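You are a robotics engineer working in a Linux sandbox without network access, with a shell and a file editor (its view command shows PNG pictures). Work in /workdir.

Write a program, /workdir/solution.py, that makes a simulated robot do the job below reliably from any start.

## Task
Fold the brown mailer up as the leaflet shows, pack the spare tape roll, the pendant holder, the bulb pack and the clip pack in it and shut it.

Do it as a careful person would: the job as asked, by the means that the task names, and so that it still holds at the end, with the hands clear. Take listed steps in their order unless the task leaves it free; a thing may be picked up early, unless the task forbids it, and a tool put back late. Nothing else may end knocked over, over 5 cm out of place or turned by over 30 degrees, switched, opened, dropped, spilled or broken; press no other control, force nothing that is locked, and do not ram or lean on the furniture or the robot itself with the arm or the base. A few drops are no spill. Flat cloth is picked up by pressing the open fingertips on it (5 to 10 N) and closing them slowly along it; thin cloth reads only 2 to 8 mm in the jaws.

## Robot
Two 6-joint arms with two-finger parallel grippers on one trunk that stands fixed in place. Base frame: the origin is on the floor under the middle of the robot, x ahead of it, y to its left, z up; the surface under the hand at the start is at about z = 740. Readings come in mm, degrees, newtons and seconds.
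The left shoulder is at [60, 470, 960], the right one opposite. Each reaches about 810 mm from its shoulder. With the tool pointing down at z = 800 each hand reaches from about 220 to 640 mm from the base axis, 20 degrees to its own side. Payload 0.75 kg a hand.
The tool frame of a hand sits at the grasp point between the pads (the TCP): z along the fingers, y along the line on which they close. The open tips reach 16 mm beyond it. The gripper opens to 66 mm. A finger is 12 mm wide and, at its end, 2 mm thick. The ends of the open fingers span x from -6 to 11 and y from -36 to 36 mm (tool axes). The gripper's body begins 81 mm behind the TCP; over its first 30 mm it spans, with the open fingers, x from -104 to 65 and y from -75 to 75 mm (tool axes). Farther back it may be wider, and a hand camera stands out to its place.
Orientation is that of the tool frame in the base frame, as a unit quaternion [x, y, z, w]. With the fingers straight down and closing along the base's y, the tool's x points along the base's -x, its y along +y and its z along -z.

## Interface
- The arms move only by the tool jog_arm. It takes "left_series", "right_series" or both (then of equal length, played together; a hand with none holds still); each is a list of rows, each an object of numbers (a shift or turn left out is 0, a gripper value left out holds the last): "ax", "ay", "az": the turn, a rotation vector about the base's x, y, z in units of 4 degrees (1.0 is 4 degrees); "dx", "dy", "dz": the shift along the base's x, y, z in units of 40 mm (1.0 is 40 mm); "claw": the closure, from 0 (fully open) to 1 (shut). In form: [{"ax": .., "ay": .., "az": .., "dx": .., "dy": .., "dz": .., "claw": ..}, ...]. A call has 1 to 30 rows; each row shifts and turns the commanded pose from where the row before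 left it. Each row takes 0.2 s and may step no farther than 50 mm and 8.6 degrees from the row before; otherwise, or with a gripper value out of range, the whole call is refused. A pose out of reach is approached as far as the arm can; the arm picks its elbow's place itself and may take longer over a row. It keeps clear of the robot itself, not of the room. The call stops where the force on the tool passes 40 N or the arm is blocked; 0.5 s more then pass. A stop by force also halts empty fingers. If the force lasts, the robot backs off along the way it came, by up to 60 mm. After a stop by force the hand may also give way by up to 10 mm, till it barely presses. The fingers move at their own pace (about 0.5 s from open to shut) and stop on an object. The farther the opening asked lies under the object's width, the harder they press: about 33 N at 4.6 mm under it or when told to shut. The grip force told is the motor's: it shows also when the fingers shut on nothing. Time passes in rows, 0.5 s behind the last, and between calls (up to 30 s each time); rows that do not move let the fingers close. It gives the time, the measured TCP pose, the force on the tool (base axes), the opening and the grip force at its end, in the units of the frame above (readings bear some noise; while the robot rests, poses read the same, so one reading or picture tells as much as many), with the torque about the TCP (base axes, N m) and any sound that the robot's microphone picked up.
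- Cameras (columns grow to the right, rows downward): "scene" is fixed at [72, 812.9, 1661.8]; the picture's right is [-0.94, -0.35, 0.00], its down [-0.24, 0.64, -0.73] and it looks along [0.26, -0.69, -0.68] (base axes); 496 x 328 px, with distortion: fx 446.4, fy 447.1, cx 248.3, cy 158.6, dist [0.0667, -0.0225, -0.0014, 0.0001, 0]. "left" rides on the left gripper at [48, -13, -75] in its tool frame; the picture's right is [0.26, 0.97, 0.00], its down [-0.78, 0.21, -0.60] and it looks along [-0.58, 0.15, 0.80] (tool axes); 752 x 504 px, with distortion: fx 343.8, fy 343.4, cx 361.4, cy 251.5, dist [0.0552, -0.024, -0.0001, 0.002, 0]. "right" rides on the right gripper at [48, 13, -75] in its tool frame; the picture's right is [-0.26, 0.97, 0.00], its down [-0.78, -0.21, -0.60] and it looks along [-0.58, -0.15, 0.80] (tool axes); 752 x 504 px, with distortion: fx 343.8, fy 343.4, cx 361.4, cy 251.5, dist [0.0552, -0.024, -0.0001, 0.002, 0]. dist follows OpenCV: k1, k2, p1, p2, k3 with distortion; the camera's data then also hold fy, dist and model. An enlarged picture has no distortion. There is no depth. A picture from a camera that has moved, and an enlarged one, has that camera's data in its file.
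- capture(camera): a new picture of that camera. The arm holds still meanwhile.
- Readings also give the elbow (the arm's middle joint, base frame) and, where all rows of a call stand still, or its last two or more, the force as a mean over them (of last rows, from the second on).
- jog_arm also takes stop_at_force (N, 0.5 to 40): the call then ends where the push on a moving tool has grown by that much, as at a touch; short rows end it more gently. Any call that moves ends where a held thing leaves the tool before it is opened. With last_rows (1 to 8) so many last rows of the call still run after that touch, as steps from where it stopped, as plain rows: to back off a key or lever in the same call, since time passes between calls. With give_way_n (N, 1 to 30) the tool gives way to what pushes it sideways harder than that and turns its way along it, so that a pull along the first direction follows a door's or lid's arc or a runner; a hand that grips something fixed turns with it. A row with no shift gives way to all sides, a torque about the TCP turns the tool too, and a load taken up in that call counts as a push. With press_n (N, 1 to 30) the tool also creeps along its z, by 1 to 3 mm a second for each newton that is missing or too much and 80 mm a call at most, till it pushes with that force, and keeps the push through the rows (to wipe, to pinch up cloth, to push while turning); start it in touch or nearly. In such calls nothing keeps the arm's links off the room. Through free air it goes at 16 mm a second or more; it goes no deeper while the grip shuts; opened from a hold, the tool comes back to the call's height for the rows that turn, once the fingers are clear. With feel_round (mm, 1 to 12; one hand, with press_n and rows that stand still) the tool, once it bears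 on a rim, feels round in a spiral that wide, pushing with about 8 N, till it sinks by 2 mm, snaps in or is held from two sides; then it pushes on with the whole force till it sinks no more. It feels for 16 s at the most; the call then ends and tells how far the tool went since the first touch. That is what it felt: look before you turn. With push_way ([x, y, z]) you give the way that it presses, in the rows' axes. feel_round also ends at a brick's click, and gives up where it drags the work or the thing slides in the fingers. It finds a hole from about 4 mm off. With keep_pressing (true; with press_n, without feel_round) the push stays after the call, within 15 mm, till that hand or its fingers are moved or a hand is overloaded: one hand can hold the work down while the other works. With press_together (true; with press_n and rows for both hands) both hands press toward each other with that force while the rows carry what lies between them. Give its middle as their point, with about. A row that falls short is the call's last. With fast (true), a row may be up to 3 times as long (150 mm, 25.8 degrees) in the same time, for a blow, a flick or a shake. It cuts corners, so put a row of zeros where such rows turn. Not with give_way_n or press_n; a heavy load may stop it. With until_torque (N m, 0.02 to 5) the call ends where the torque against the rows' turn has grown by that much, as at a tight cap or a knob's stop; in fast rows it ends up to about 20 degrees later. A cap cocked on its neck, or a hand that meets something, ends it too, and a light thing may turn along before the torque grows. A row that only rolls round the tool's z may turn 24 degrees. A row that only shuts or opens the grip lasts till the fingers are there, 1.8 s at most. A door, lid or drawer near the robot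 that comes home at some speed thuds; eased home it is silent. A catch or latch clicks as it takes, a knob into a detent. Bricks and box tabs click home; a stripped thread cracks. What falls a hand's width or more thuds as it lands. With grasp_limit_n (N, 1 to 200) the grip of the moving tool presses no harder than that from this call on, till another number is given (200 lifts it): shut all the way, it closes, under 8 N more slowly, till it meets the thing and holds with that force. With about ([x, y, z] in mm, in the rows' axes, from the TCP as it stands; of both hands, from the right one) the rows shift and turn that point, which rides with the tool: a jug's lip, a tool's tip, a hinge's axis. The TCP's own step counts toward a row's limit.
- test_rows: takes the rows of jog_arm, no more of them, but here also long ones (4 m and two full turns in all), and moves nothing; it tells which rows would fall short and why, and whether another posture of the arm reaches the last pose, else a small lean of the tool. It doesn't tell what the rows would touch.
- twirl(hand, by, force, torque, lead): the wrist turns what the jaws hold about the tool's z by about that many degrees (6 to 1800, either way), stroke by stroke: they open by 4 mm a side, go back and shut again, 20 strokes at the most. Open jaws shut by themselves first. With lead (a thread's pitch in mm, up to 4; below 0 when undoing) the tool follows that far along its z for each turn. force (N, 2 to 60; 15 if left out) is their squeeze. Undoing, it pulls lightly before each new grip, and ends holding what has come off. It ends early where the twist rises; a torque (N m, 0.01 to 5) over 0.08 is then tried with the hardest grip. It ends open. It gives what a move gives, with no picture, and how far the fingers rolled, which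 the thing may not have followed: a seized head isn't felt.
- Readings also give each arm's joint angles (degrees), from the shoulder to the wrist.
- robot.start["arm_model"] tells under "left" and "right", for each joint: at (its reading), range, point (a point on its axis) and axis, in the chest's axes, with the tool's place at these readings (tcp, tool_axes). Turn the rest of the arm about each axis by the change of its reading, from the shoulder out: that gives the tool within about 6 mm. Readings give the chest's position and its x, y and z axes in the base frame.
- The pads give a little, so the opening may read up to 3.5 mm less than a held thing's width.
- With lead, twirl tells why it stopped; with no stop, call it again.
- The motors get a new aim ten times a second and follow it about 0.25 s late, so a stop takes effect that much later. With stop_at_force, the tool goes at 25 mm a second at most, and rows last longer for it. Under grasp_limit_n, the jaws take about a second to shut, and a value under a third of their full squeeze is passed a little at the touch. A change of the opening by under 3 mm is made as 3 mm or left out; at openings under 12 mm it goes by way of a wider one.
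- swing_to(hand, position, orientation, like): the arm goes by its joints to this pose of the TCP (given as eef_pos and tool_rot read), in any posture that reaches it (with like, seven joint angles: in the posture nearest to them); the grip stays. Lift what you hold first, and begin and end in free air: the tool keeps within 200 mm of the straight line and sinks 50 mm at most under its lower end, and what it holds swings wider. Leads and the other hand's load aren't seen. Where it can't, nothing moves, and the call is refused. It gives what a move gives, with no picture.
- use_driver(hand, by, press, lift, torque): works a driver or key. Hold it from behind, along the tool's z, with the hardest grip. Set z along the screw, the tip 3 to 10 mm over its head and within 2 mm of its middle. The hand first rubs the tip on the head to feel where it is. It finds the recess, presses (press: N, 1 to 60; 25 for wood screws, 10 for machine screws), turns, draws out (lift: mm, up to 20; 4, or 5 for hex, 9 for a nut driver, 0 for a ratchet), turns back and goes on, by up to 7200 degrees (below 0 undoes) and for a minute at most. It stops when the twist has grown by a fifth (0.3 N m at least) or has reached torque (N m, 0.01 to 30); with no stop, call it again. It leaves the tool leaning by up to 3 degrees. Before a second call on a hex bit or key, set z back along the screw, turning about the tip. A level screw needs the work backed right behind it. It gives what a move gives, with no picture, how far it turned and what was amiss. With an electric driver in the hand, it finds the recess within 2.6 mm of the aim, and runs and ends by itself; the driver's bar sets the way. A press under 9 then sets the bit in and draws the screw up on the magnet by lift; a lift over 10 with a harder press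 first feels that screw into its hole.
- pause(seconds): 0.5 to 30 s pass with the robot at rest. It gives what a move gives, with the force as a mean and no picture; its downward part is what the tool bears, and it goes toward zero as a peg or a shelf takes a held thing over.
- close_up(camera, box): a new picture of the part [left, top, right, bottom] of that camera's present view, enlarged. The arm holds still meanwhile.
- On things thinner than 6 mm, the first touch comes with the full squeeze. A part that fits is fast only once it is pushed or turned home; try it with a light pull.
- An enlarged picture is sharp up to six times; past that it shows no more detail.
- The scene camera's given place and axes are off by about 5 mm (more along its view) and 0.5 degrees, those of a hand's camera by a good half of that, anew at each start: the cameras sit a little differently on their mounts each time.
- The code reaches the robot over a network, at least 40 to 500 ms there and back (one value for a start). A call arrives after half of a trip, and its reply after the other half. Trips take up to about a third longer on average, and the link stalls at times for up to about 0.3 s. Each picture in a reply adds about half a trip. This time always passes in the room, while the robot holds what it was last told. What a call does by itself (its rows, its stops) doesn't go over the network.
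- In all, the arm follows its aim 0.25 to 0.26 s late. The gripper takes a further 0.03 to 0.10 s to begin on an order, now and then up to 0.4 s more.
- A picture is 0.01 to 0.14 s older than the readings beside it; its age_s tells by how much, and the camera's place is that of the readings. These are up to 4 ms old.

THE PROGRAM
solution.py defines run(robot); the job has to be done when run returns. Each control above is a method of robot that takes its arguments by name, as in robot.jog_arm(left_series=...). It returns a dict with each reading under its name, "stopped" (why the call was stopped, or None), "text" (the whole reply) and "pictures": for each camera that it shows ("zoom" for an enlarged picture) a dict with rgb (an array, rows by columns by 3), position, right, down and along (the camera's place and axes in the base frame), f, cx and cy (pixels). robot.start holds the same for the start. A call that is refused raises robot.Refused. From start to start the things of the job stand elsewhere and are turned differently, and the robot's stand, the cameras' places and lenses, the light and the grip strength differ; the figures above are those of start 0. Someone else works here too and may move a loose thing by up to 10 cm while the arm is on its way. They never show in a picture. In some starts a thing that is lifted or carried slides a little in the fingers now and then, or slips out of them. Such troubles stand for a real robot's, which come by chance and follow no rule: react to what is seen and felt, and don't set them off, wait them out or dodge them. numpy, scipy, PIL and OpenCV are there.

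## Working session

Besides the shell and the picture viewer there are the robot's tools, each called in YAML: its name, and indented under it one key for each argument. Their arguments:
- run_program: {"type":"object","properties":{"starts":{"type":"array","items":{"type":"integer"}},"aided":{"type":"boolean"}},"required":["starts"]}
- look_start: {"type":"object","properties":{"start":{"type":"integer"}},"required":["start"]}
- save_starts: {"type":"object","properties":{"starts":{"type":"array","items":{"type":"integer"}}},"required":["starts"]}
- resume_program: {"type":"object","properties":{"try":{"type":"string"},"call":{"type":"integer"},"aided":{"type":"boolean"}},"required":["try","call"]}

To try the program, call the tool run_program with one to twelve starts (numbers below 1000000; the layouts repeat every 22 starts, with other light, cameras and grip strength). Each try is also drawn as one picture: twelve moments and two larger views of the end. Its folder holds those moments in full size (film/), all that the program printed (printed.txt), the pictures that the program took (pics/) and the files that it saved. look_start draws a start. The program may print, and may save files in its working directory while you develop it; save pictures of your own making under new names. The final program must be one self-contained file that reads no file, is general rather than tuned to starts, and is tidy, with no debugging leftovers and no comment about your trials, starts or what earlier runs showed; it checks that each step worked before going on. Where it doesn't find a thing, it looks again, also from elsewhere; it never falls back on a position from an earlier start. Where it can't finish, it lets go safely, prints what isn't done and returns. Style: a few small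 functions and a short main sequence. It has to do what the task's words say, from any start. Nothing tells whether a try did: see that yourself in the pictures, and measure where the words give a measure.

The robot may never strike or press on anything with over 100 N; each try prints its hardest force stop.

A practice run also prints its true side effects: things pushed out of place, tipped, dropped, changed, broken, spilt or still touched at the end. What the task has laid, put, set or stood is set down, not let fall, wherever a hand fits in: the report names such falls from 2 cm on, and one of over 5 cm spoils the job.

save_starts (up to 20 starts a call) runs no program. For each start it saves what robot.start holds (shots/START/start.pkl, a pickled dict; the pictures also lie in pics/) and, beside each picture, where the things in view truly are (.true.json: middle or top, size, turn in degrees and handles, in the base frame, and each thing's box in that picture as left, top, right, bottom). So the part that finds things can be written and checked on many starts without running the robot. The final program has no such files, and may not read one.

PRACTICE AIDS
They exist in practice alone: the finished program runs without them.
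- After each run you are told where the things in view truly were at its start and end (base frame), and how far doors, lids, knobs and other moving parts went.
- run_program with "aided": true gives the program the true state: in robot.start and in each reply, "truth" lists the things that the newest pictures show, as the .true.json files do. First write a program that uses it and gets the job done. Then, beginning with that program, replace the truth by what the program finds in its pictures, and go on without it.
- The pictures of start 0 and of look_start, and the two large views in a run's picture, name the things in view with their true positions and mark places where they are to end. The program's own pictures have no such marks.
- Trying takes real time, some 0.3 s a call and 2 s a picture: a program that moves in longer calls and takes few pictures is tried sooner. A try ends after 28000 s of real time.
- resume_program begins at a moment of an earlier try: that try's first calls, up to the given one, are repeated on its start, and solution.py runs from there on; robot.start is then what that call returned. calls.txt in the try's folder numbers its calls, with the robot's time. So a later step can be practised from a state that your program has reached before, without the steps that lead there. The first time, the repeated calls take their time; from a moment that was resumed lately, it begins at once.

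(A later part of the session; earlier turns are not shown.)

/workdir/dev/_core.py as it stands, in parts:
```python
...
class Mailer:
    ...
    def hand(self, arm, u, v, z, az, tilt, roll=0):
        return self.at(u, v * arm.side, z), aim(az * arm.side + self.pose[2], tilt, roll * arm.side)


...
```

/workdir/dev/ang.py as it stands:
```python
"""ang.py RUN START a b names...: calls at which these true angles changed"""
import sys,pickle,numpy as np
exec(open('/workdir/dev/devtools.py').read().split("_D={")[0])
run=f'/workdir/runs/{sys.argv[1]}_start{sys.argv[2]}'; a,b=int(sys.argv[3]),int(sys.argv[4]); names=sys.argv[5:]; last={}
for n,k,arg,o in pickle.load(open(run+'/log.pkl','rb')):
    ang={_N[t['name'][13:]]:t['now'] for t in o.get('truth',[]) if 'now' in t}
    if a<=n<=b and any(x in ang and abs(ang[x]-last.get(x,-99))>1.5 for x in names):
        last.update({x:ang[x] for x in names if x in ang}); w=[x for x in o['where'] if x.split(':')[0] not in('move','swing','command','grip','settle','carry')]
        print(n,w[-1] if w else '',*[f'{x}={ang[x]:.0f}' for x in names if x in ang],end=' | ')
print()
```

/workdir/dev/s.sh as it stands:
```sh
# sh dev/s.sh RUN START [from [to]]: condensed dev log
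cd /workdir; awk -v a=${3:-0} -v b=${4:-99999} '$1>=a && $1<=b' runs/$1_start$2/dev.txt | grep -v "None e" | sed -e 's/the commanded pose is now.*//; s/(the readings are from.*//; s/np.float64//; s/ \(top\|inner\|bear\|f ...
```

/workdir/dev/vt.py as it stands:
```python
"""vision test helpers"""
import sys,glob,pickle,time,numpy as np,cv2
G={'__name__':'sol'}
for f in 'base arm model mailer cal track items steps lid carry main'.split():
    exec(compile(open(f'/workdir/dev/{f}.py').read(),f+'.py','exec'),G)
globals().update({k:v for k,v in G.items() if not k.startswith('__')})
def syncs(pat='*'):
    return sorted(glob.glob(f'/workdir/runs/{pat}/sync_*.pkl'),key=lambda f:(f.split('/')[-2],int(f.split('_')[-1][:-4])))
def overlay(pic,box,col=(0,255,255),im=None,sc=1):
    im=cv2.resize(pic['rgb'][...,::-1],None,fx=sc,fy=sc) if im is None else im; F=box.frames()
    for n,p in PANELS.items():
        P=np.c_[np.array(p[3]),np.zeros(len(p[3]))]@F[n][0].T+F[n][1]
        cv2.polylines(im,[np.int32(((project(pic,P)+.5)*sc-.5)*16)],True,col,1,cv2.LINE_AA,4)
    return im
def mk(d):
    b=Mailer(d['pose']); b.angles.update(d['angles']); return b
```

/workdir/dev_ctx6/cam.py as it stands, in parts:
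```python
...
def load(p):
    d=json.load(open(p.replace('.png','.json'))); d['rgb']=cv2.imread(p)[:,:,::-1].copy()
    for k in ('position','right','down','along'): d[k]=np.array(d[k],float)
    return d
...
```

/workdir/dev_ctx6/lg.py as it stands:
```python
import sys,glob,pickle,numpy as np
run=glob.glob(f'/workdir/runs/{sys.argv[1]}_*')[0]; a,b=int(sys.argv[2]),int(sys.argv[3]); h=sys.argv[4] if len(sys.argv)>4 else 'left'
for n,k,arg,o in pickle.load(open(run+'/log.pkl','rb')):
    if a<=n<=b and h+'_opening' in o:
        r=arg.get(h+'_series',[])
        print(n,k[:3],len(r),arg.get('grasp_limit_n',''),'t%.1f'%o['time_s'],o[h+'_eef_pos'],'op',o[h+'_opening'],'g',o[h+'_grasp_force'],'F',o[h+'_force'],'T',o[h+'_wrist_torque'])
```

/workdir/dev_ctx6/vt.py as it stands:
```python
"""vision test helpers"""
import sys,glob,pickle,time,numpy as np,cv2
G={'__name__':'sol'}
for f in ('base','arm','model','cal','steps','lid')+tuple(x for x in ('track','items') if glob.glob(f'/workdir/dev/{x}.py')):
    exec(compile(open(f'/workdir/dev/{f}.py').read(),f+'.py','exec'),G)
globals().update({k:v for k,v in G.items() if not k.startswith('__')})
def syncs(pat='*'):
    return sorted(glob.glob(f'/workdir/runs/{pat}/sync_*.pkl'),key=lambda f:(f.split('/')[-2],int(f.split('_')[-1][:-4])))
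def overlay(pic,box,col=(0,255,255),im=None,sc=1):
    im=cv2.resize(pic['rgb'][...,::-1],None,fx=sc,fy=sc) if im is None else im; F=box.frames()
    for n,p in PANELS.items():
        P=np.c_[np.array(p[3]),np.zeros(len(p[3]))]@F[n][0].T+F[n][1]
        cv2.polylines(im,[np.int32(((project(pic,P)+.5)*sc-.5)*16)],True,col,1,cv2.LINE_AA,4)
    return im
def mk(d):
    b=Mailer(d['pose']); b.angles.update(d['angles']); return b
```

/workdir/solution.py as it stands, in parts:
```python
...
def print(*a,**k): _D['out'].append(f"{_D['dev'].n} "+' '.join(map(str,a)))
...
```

```bash
cd /workdir && python3 - <<'E'
import pickle,glob,collections
C=collections.Counter(); ex=None
for f in sorted(glob.glob('/workdir/runs/06[56]_*/log.pkl')):
    for n,k,a,o in pickle.load(open(f,'rb')):
        if o.get('stopped') and 'left the tool' in o['stopped']:
            w=[x for x in o['where'] if x.split(':')[0] not in('move','swing','command','grip','settle','carry')][-1]; C[w.split(':')[0],k]+=1; ex=o
            if 'roll' in w or 'latch' in w: print(f.split('/')[-2][1:].replace('_start','/'),n,w.split(':')[1],o['stopped'][11:18],end='; ')
print(); print(C); print(ex['stopped']); print([k for k in ex])
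E
python3 dev/lg.py 066 15 556 566 l outerL topL innerL back front | cut -c1-190; python3 dev/lg.py 066 15 580 596 l outerL topL innerL  | grep -v "lag \[[0-9-]*,[0-9-][0-9][0-9][0-9]" | cut -c1-170; grep -n "def roll_side" -A12 solution.py | grep -n "rig.move" | cut -c1-60
```

```text
65/10 626 985 row 4 (; 65/10 628 985 row 1 (; 65/10 630 993 row 4 (; 65/10 701 993 row 4 (; 65/2 683 985 row 4 (; 65/2 686 993 row 4 (; 65/3 584 985 row 5 (; 65/3 586 993 row 4 (; 65/3 647 985 row 5 (; 65/3 655 993 row 4 (; 65/4 586 985 row 5 (; 65/4 588 993 row 4 (; 65/4 650 993 row 4 (; 65/5 582 985 row 4 (; 65/5 654 985 row 4 (; 65/5 657 993 row 4 (; 65/8 656 985 row 4 (; 65/8 659 993 row 3 (; 65/8 728 993 row 4 (; 65/9 584 993 row 4 (; 66/1 568 1005 row 5 (; 66/1 628 1013 row 4 (; 66/1 696 1013 row 4 (; 66/11 715 1013 row 4 (; 66/11 810 1005 row 4 (; 66/11 813 1013 row 4 (; 66/12 576 1005 row 4 (; 66/12 585 1013 row 4 (; 66/14 593 1005 row 5 (; 66/14 664 1005 row 5 (; 66/15 564 1013 row 4 (; 66/16 582 1005 row 5 (; 66/16 584 1013 row 4 (; 66/16 691 1005 row 5 (; 66/6 557 1005 row 5 (; 66/6 559 1013 row 3 (; 66/7 578 1005 row 5 (; 66/7 586 1013 row 4 (; 66/7 655 1005 row 5 (; 
Counter({('latch_side', 'jog_arm'): 20, ('roll_side', 'jog_arm'): 19, ('put_aside', 'jog_arm'): 1})
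stopped in row 5 (right hand): the held thing left the tool; the commanded pose is now the measured one
['stopped', 'time_s', 'left_eef_pos', 'left_tool_rot', 'left_force', 'left_mean force', 'left_wrist_torque', 'left_opening', 'left_grasp_force', 'left_joint angles', 'left_elbow', 'right_eef_pos', 'right_tool_rot', 'right_force', 'right_mean force', 'right_wrist_torque', 'right_opening', 'right_grasp_force', 'right_joint angles', 'right_elbow', "right joints allow a turn about the tool's z of", 'chest position', 'chest axes', 'stopped in row 5 (right hand)', 'truth', 'where', 'goal']
557 park:774 swi 0 [331,429,261] lag [11,259,11] op 66.0 F [6,-2,2] M[388,2]-2t0 back=86 front=88 
558 roll_side:997 jog 1 [329,432,261] lag [-1,2,1] op 9.8 F [6,-1,2] M[388,2]-2t0 back=86 front=88 
559 roll_side:999 swi 0 [385,238,117] lag [55,-192,-143] op 9.8 F [1,1,2] M[388,2]-2t0 innerL=12 back=86 front=88 
560 roll_side:1000 jog 5 [386,239,58] lag [0,0,1] op 9.8 F [-3,1,0] M[388,2]-2t0 topL=1 innerL=12 back=86 front=88 
561 roll_side:1001 jog 19 [384,88,64] lag [0,1,-1] op 56.0 F [-5,7,4] M[388,2]-2t0 outerL=90 topL=23 innerL=30 back=84 front=88 
562 roll_side:1003 jog 8 [385,80,41] lag [2,-1,5] op 35.2 F [-3,6,5] M[388,2]-2t0 outerL=90 topL=92 innerL=31 back=84 front=88 
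563 roll_side:1005 jog 5 [382,85,23] lag [0,0,2] op 24.6 F [-1,4,4] M[388,2]-2t0 outerL=90 topL=98 innerL=58 back=86 front=88 
564 latch_side:1013 jog 4 [380,88,24] lag [-2,-4,-3] op 20.4 F [0,0,2] M[387,2]-1t0 outerL=89 topL=90 innerL=73 back=86 front=88 row 4 (left hand): the held thing left the tool; 
565 let_go:782 swi 0 [381,89,24] lag [1,0,0] op 20.4 F [0,3,0] M[387,2]-1t0 outerL=89 topL=90 innerL=73 back=86 front=88 
566 let_go:784 jog 1 [381,88,25] lag [1,-1,1] op 34.4 F [2,-1,0] M[387,2]-1t0 outerL=88 topL=89 innerL=64 back=86 front=88 
589 roll_side:997 jog 1 [328,432,261] lag [-2,2,1] op 9.8 F [3,-1,0] M[384,2]0t0 
591 roll_side:1000 jog 5 [377,240,59] lag [2,-1,1] op 9.8 F [2,-1,-1] M[384,2]0t0 topL=52 
592 roll_side:1001 jog 19 [373,81,79] lag [-4,-8,14] op 55.0 F [-13,10,19] M[384,1]0t0 outerL=75 topL=98 innerL=4 
593 roll_side:1003 jog 8 [382,68,64] lag [6,-14,28] op 35.0 F [-4,5,20] M[384,1]0t0 outerL=90 topL=97 innerL=1 
594 roll_side:1005 jog 5 [384,72,61] lag [9,-15,40] op 26.4 F [-11,14,34] M[384,1]0t0 outerL=91 topL=97 innerL=-0 
595 latch_side:1013 jog 4 [384,73,62] lag [9,-21,36] op 24.4 F [-2,4,3] M[384,2]0t0 outerL=90 topL=90 innerL=18 row 2 (left hand): the force on the tool passed i
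596 let_go:782 swi 0 [384,73,62] lag [0,-1,1] op 24.6 F [-2,2,2] M[384,2]0t0 outerL=90 topL=87 innerL=18 
7:1000-    rig.move({arm: [(p, R)]})
8:1001-    rig.move({arm: [pose(20, 18, 52, 10, 20, 72), pos
10:1003-    rig.move({arm: [pose(90, total, tilt) for total,
12:1005-    rig.move({arm: [pose(90, 148, 4, reach=38), (p, 
```

```bash
cd /workdir
python3 dev/ang.py 066 6 300 600 wingL | cut -c1-600; python3 dev/ang.py 066 6 480 562 back | cut -c1-700; sh dev/s.sh 066 6 250 505 | grep -v " item " | sed -e 's/e \[[^]]*\]//' | cut -c1-130; for r in 065 066; do for d in runs/${r}_*; do s=${d##*start}; echo -n "$s: "; python3 dev/ang.py $r $s 200 720 wingL wingR | cut -c1-150; done; done 2>&1 | awk 'length>60' | cut -c1-170
```

```text
300 pinch_up:857 wingL=1 | 393 fold_ear:950 wingL=47 | 394 fold_ear:950 wingL=31 | 490 stand_wall:963 wingL=25 | 491 stand_wall:964 wingL=23 | 545 scoop_side:988 wingL=78 | 555 roll_side:1001 wingL=38 | 
480 pin:830 back=82 | 490 stand_wall:963 back=92 | 545 scoop_side:988 back=71 | 546 scoop_side:989 back=76 | 556 roll_side:1003 back=78 | 559 latch_side:1013 back=80 | 
268 fold_wall 2 542 [347 6 8]  back=100 innerL=6(12) bearL=-45 innerR=-1(9) bearR=-45
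290 centre 2 548 [379 1 1]  innerL=6(12) innerR=-1(9)
308 lift_flap 2 565 [379 1 2]  innerL=6(12) fearL=10 innerR=-0(9)
340 turn 1 329 [374 3 -1]  front=75 innerL=7(12) fearL=-8 topR=1(-4) fearR=-2
372 fold_wall 2 736 [379 1 -3]  front=96 fearL=-42 innerR=0(9) fearR=-42
425 fold_ears 2 713 [380 -7 -5]  front=87 back=82 bearL=77 fearL=83 wingL=1(31) innerR=1(9)
478 fold_ears 2 753 [384 0 -3]  front=79 back=81 wingL=2(31) innerR=1(9) bearR=81
5: 200 press:783 wingL=0 | 213 park:770 wingR=0 | 257 crease_wall:904 wingL=2 | 
9: 201 pinch_up:827 wingL=0 | 216 park:770 wingR=0 | 239 scoop_wall:859 wingL=-3 | 249 press:784 wingL=-1 | 260 crease_wall:904 wingL=1 | 
1: 200 pin:830 wingL=1 | 206 turn_wall:901 wingL=-1 | 210 watch:796 wingL=-1 wingR=-0 | 216 crease_wall:924 wingL=1 | 
12: 206 scoop_wall:873 wingL=0 | 229 watch:796 wingL=1 wingR=0 | 
14: 202 pin:830 wingR=0 | 209 scoop_wall:873 wingL=0 | 242 crease_wall:924 wingL=2 | 
16: 207 scoop_wall:873 wingL=0 | 234 watch:796 wingL=0 wingR=0 | 
6: 208 scoop_wall:873 wingL=0 | 219 scoop_wall:879 wingL=-3 | 230 turn_wall:901 wingL=-1 | 234 watch:796 wingL=-1 wingR=0 | 393 fold_ear:950 wingL=47 | 3
7: 200 press:803 wingL=0 | 214 park:774 wingR=0 | 254 crease_wall:924 wingL=2 | 
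```

```bash
cd /workdir && python3 dev/lg.py 066 6 380 400 l back bearL wingL | cut -c1-130; echo; python3 dev/lg.py 066 16 380 420 l back bearL wingL | grep fold_ear | head -6| cut -c1-130; python3 dev/lg.py 066 6 543 547 l back outerL innerL wingL | cut -c1-130
```

```text
382 fold_ear:945 jog 1 [328,432,262] lag [-2,2,2] op 0.0 F [4,1,2] M[379,2]-3t0 back=94 
383 fold_ear:947 swi 0 [498,162,73] lag [168,-268,-187] op 0.0 F [-5,2,2] M[379,2]-3t0 back=94 bearL=-45 wingL=1 
384 fold_ear:948 jog 6 [481,121,23] lag [6,2,3] op 0.0 F [3,0,0] M[379,2]-3t0 back=96 bearL=-41 wingL=1 
385 fold_ear:950 jog 3 [453,134,21] lag [7,6,2] op 0.0 F [6,2,-4] M[379,1]-3t0 back=100 bearL=-7 wingL=1 
386 fold_ear:950 jog 1 [436,129,18] lag [0,0,0] op 0.0 F [6,-2,-4] M[379,1]-3t0 back=100 bearL=12 wingL=1 
387 fold_ear:950 jog 1 [431,130,19] lag [4,3,2] op 0.0 F [9,0,-4] M[377,2]-2t0 back=100 bearL=13 wingL=1 
388 fold_ear:950 jog 1 [425,128,21] lag [8,5,4] op 0.0 F [10,2,-2] M[376,2]-1t0 back=101 bearL=19 wingL=1 
389 fold_ear:950 jog 1 [422,125,22] lag [12,8,6] op 0.0 F [10,7,-2] M[376,2]-1t1 back=100 bearL=25 wingL=1 
390 fold_ear:950 jog 1 [421,122,21] lag [18,13,6] op 0.0 F [12,12,0] M[376,2]-1t1 back=100 bearL=27 wingL=1 
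391 fold_ear:950 jog 1 [422,117,21] lag [22,17,6] op 0.0 F [12,16,1] M[376,1]-1t1 back=100 bearL=31 wingL=1 
392 fold_ear:950 jog 1 [425,112,22] lag [27,22,6] op 0.0 F [8,22,10] M[375,0]-1t1 back=98 bearL=33 wingL=1 
393 fold_ear:950 jog 1 [414,90,19] lag [15,10,3] op 0.0 F [-2,8,3] M[379,-5]-4t0 back=90 bearL=85 wingL=47 
394 fold_ear:950 jog 1 [405,69,18] lag [2,-2,2] op 0.0 F [-4,4,2] M[379,-5]-4t0 back=89 bearL=118 wingL=31 
395 fold_ear:950 jog 1 [411,62,19] lag [3,0,3] op 0.0 F [-4,4,3] M[379,-5]-4t0 back=87 bearL=134 wingL=31 
396 fold_ear:950 jog 1 [419,56,19] lag [4,1,2] op 0.0 F [-5,3,3] M[379,-5]-4t0 back=83 bearL=152 wingL=31 
397 fold_ear:951 jog 8 [403,155,15] lag [-1,0,0] op 0.0 F [0,0,-1] M[379,-5]-4t0 back=83 bearL=78 wingL=31 
398 lift:769 jog 5 [403,156,59] lag [0,1,-1] op 0.0 F [0,0,-2] M[379,-5]-4t0 back=83 bearL=78 wingL=31 
399 fold_ear:945 jog 1 [403,155,59] lag [-1,0,-1] op 0.0 F [-1,0,-2] M[379,-5]-4t0 back=83 bearL=78 wingL=31 
400 fold_ear:947 swi 0 [278,173,73] lag [-126,18,13] op 0.0 F [4,-2,-4] M[379,-5]-4t0 back=83 bearL=78 

381 fold_ear:945 jog 1 [327,432,261] lag [-3,2,1] op 0.0 F [0,-1,-2] M[383,8]-4t0 back=92 
382 fold_ear:947 swi 0 [503,167,72] lag [173,-263,-188] op 0.0 F [-6,2,2] M[383,8]-4t0 back=92 bearL=-45 wingL=1 
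383 fold_ear:948 jog 6 [487,129,23] lag [8,6,4] op 0.0 F [7,3,2] M[382,8]-4t0 back=91 bearL=-37 wingL=1 
384 fold_ear:950 jog 3 [460,142,22] lag [10,9,4] op 0.0 F [6,5,-1] M[382,8]-4t0 back=90 bearL=-4 wingL=1 
385 fold_ear:950 jog 1 [439,134,16] lag [-1,1,-1] op 0.0 F [6,-2,-5] M[381,7]-4t0 back=90 bearL=23 wingL=1 
386 fold_ear:950 jog 1 [428,133,16] lag [-2,0,-2] op 0.0 F [5,-2,-4] M[381,7]-4t0 back=90 bearL=34 wingL=1 
543 scoop_side:987 jog 3 [390,213,21] lag [0,0,1] op 35.7 F [-1,0,-1] M[384,-1]-3t0 back=90 outerL=0 innerL=12 
544 scoop_side:986 jog 3 [390,213,17] lag [0,0,1] op 35.7 F [0,0,-2] M[384,-1]-3t0 back=90 outerL=0 innerL=12 
545 scoop_side:988 jog 23 [383,86,107] lag [1,-1,1] op 35.9 F [-2,7,4] M[384,-1]-3t0 back=71 outerL=80 innerL=16 wingL=78 
546 scoop_side:989 jog 10 [391,217,75] lag [1,-1,-1] op 35.7 F [2,-1,-1] M[384,-1]-3t0 back=76 outerL=32 innerL=13 
547 lift:769 jog 5 [391,217,108] lag [0,-1,-2] op 35.7 F [4,0,-1] M[384,-1]-3t0 back=76 innerL=13 
```

```bash
cd /workdir && python3 dev/lg.py 066 6 555 660 l outerL topL innerL back front bearL fearL | grep "roll_side:100[135]\|latch_side:101[36]" | sed 's/_side//; s/ M\[[^ ]* / /; s/ jog//; s/outerL/o/; s/topL/t/; s/innerL/i/' | cut -c1-130; echo; python3 dev/lg.py 066 1 590 640 l outerL topL innerL back front | grep "roll_side:100[135]\|latch_side:101[36]" | sed 's/_side//; s/ M\[[^ ]* / /; s/ jog//; s/outerL/o/; s/topL/t/; s/innerL/i/' | cut -c1-130; grep "fold_side" runs/066_start1/dev.txt | cut -c1-130
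```

```text
555 roll:1001 19 [385,84,66] lag [-1,0,0] op 56.4 F [-3,6,3] o=90 t=21 i=32 back=76 front=89 bearL=91 fearL=90 
556 roll:1003 8 [389,78,42] lag [4,0,6] op 33.7 F [-3,5,6] o=90 t=62 i=68 back=78 front=89 bearL=95 fearL=90 
557 roll:1005 5 [384,81,22] lag [0,-1,1] op 27.0 F [0,1,0] o=89 t=51 i=106 back=79 front=89 bearL=89 fearL=89 row 5 (left hand): t
558 roll:1005 swi 0 [385,82,22] lag [1,0,1] op 24.3 F [0,6,6] o=89 t=51 i=108 back=79 front=89 bearL=89 fearL=90 
559 latch:1013 4 [382,87,22] lag [-2,-2,-4] op 18.4 F [1,-1,0] o=90 t=52 i=114 back=80 front=89 bearL=89 fearL=90 row 3 (left hand
560 latch:1013 swi 0 [383,88,24] lag [-1,0,-3] op 19.4 F [3,-7,-5] o=90 t=52 i=113 back=80 front=89 bearL=89 fearL=90 
561 latch:1013 1 [384,88,25] lag [0,-1,-1] op 19.0 F [2,-4,-2] o=90 t=52 i=113 back=80 front=89 bearL=89 fearL=90 
564 latch:1016 20 [380,90,13] lag [-4,1,2] op 8.8 F [2,2,20] o=90 t=61 i=118 back=82 front=89 bearL=90 fearL=90 
567 latch:1013 4 [383,90,24] lag [-1,1,-3] op 18.5 F [1,0,-1] o=90 t=52 i=115 back=82 front=89 bearL=90 fearL=90 
570 latch:1016 20 [380,90,20] lag [-4,1,9] op 8.3 F [-3,8,30] o=90 t=61 i=118 back=82 front=89 bearL=90 fearL=90 
573 latch:1013 4 [383,90,25] lag [-1,1,-1] op 19.7 F [2,-2,-2] o=90 t=51 i=114 back=82 front=89 bearL=89 fearL=90 
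576 latch:1016 20 [380,90,19] lag [-4,1,8] op 8.5 F [0,4,25] o=90 t=61 i=118 back=82 front=89 bearL=90 fearL=90 
579 latch:1013 4 [381,90,24] lag [-3,1,-3] op 18.4 F [0,1,-2] o=90 t=52 i=115 back=82 front=89 bearL=90 fearL=90 
582 latch:1016 20 [378,90,18] lag [-6,1,6] op 8.5 F [-1,6,25] o=90 t=61 i=118 back=83 front=89 bearL=90 fearL=90 
614 roll:1001 19 [388,79,81] lag [-1,-8,15] op 54.7 F [-11,8,17] o=75 t=67 i=48 back=92 front=89 bearL=135 fearL=88 
615 roll:1003 8 [392,67,65] lag [5,-14,29] op 35.0 F [-8,6,22] o=78 t=57 i=58 back=92 front=89 bearL=126 fearL=88 
616 roll:1005 5 [395,69,62] lag [9,-16,41] op 26.2 F [-10,11,34] o=78 t=57 i=58 back=92 front=89 bearL=125 fearL=88 
617 latch:1013 4 [396,75,62] lag [9,-16,36] op 19.6 F [-3,1,21] o=74 t=57 i=60 back=90 front=89 bearL=115 fearL=88 
620 latch:1016 20 [397,78,61] lag [11,-13,49] op 0.0 F [0,1,0] o=74 t=45 i=74 back=92 front=89 bearL=106 fearL=88 row 3 (left hand
647 roll:1001 19 [387,85,66] lag [-1,0,0] op 54.6 F [-5,6,2] o=80 t=36 i=75 back=90 front=89 bearL=89 fearL=89 
648 roll:1003 8 [390,81,37] lag [2,2,1] op 27.5 F [-5,9,3] o=90 t=46 i=98 back=86 front=89 bearL=90 fearL=90 
649 roll:1005 5 [384,83,19] lag [-3,-1,-2] op 27.0 F [-3,4,3] o=89 t=51 i=108 back=86 front=89 bearL=89 fearL=89 
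650 latch:1013 4 [385,88,25] lag [-2,-2,-1] op 20.2 F [1,-1,-2] o=89 t=52 i=114 back=86 front=89 bearL=89 fearL=90 
653 latch:1016 20 [386,90,20] lag [-1,1,8] op 8.7 F [1,5,25] o=90 t=61 i=118 back=86 front=89 bearL=90 fearL=90 
656 latch:1013 4 [386,89,26] lag [-1,-1,-1] op 20.6 F [1,-1,-2] o=90 t=53 i=115 back=86 front=89 bearL=90 fearL=90 
659 latch:1016 20 [383,89,18] lag [-4,-1,6] op 8.8 F [2,2,22] o=90 t=62 i=118 back=86 front=89 bearL=90 fearL=90 

594 roll:1001 19 [379,75,80] lag [-3,-10,15] op 55.1 F [-10,8,17] o=77 t=91 i=15 back=88 front=88 
595 roll:1003 8 [384,63,65] lag [2,-15,29] op 34.6 F [-10,6,24] o=87 t=89 i=12 back=91 front=88 
596 roll:1005 5 [385,65,62] lag [5,-18,41] op 26.3 F [-11,10,34] o=90 t=92 i=6 back=91 front=88 
597 latch:1013 4 [386,66,62] lag [6,-22,36] op 20.8 F [-2,2,8] o=91 t=88 i=10 back=91 front=88 row 2 (left hand): the force on the
625 roll:1001 19 [381,74,81] lag [-2,-10,15] op 54.6 F [-8,4,17] o=87 t=66 i=20 back=89 front=88 
626 roll:1003 8 [384,77,39] lag [1,0,3] op 35.1 F [-3,5,3] o=88 t=94 i=36 back=89 front=88 
627 roll:1005 5 [381,80,21] lag [0,-1,1] op 25.2 F [-2,3,2] o=90 t=99 i=59 back=89 front=88 
628 latch:1013 4 [379,87,24] lag [-1,-1,-3] op 20.0 F [1,-2,0] o=89 t=75 i=95 back=89 front=88 row 4 (left hand): the held thing l
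629 latch:1013 swi 0 [379,88,24] lag [-1,0,-2] op 20.3 F [-1,2,-2] o=89 t=77 i=93 back=89 front=88 
632 latch:1016 20 [376,90,13] lag [-4,2,2] op 9.1 F [3,2,20] o=90 t=81 i=99 back=89 front=88 
581 fold_side 2 749 [389   0   3] e [-4.3  1.9 -0. ] front=86 back=85 outerL=49 topL=57(54) innerL=27 innerR=1(9)
597   !stopped ['fold_side:1445', 'fold:1438', 'latch_side:1013', 'move:276'] stopped in row 2 (left hand): the force on the tool 
612 fold_side 2 762 [391  -1   4] e [-4.8  2.6  0.2] front=86 back=88 outerL=49 topL=46(54) innerL=31(20) innerR=1(9)
646 fold_side 2 782 [393  -3   4] e [-4.5  2.5  0.2] front=87 back=89 outerL=89 topL=90(81) innerL=92(98) innerR=1(9)
664 fold_side 2 784 [391  -2   5] e [-4.4  2.1 -0.1] topL=94 innerL=88 innerR=1(9)
722 fold_side 2 865 [392  -5   6] e [-5.   1.8  0.1] front=89 back=88 outerR=90 topR=95(80) innerR=87(99)
740 fold_side 2 789 [390  -6   6] e [-5.   1.4  0.6] topR=102(93) innerR=79(86)
```

```bash
cd /workdir; wc -l dev/*.py
```

```text
  1525 dev/_core.py
  1598 dev/_dry.py
    10 dev/ang.py
   217 dev/arm.py
   115 dev/base.py
   113 dev/cal.py
    84 dev/calib.py
    13 dev/cam.py
   100 dev/carry.py
    21 dev/clear.py
    73 dev/devtools.py
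     5 dev/ed.py
    34 dev/errfit.py
    31 dev/exp1.py
    10 dev/exp10.py
    10 dev/exp11.py
    38 dev/exp12.py
    18 dev/exp13.py
     9 dev/exp14.py
     7 dev/exp15.py
     9 dev/exp16.py
     6 dev/exp17.py
    20 dev/exp18.py
    12 dev/exp19.py
    14 dev/exp2.py
     9 dev/exp20.py
    10 dev/exp21.py
    25 dev/exp22.py
    13 dev/exp23.py
    11 dev/exp24.py
     5 dev/exp25.py
    17 dev/exp26.py
    13 dev/exp27.py
    19 dev/exp28.py
    17 dev/exp29.py
    18 dev/exp3.py
    10 dev/exp30.py
     7 dev/exp31.py
     3 dev/exp32.py
    20 dev/exp4.py
    24 dev/exp5.py
    34 dev/exp6.py
    33 dev/exp7.py
     8 dev/exp8.py
    41 dev/exp9.py
    87 dev/fake.py
    26 dev/fric.py
    14 dev/geo0.py
    77 dev/items.py
    12 dev/lg.py
    93 dev/lid.py
     7 dev/m.py
    36 dev/mailer.py
   271 dev/main.py
    25 dev/model.py
    12 dev/mont.py
     5 dev/off.py
    18 dev/q1.py
    11 dev/q2.py
    10 dev/q3.py
    21 dev/rect.py
    30 dev/scan.py
   313 dev/steps.py
    28 dev/stiff.py
    39 dev/stiff2.py
    17 dev/ti.py
    11 dev/ti2.py
    13 dev/ti3.py
    21 dev/tipfit.py
    16 dev/top.py
   165 dev/track.py
    15 dev/tt.py
    16 dev/vt.py
  5838 total
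```

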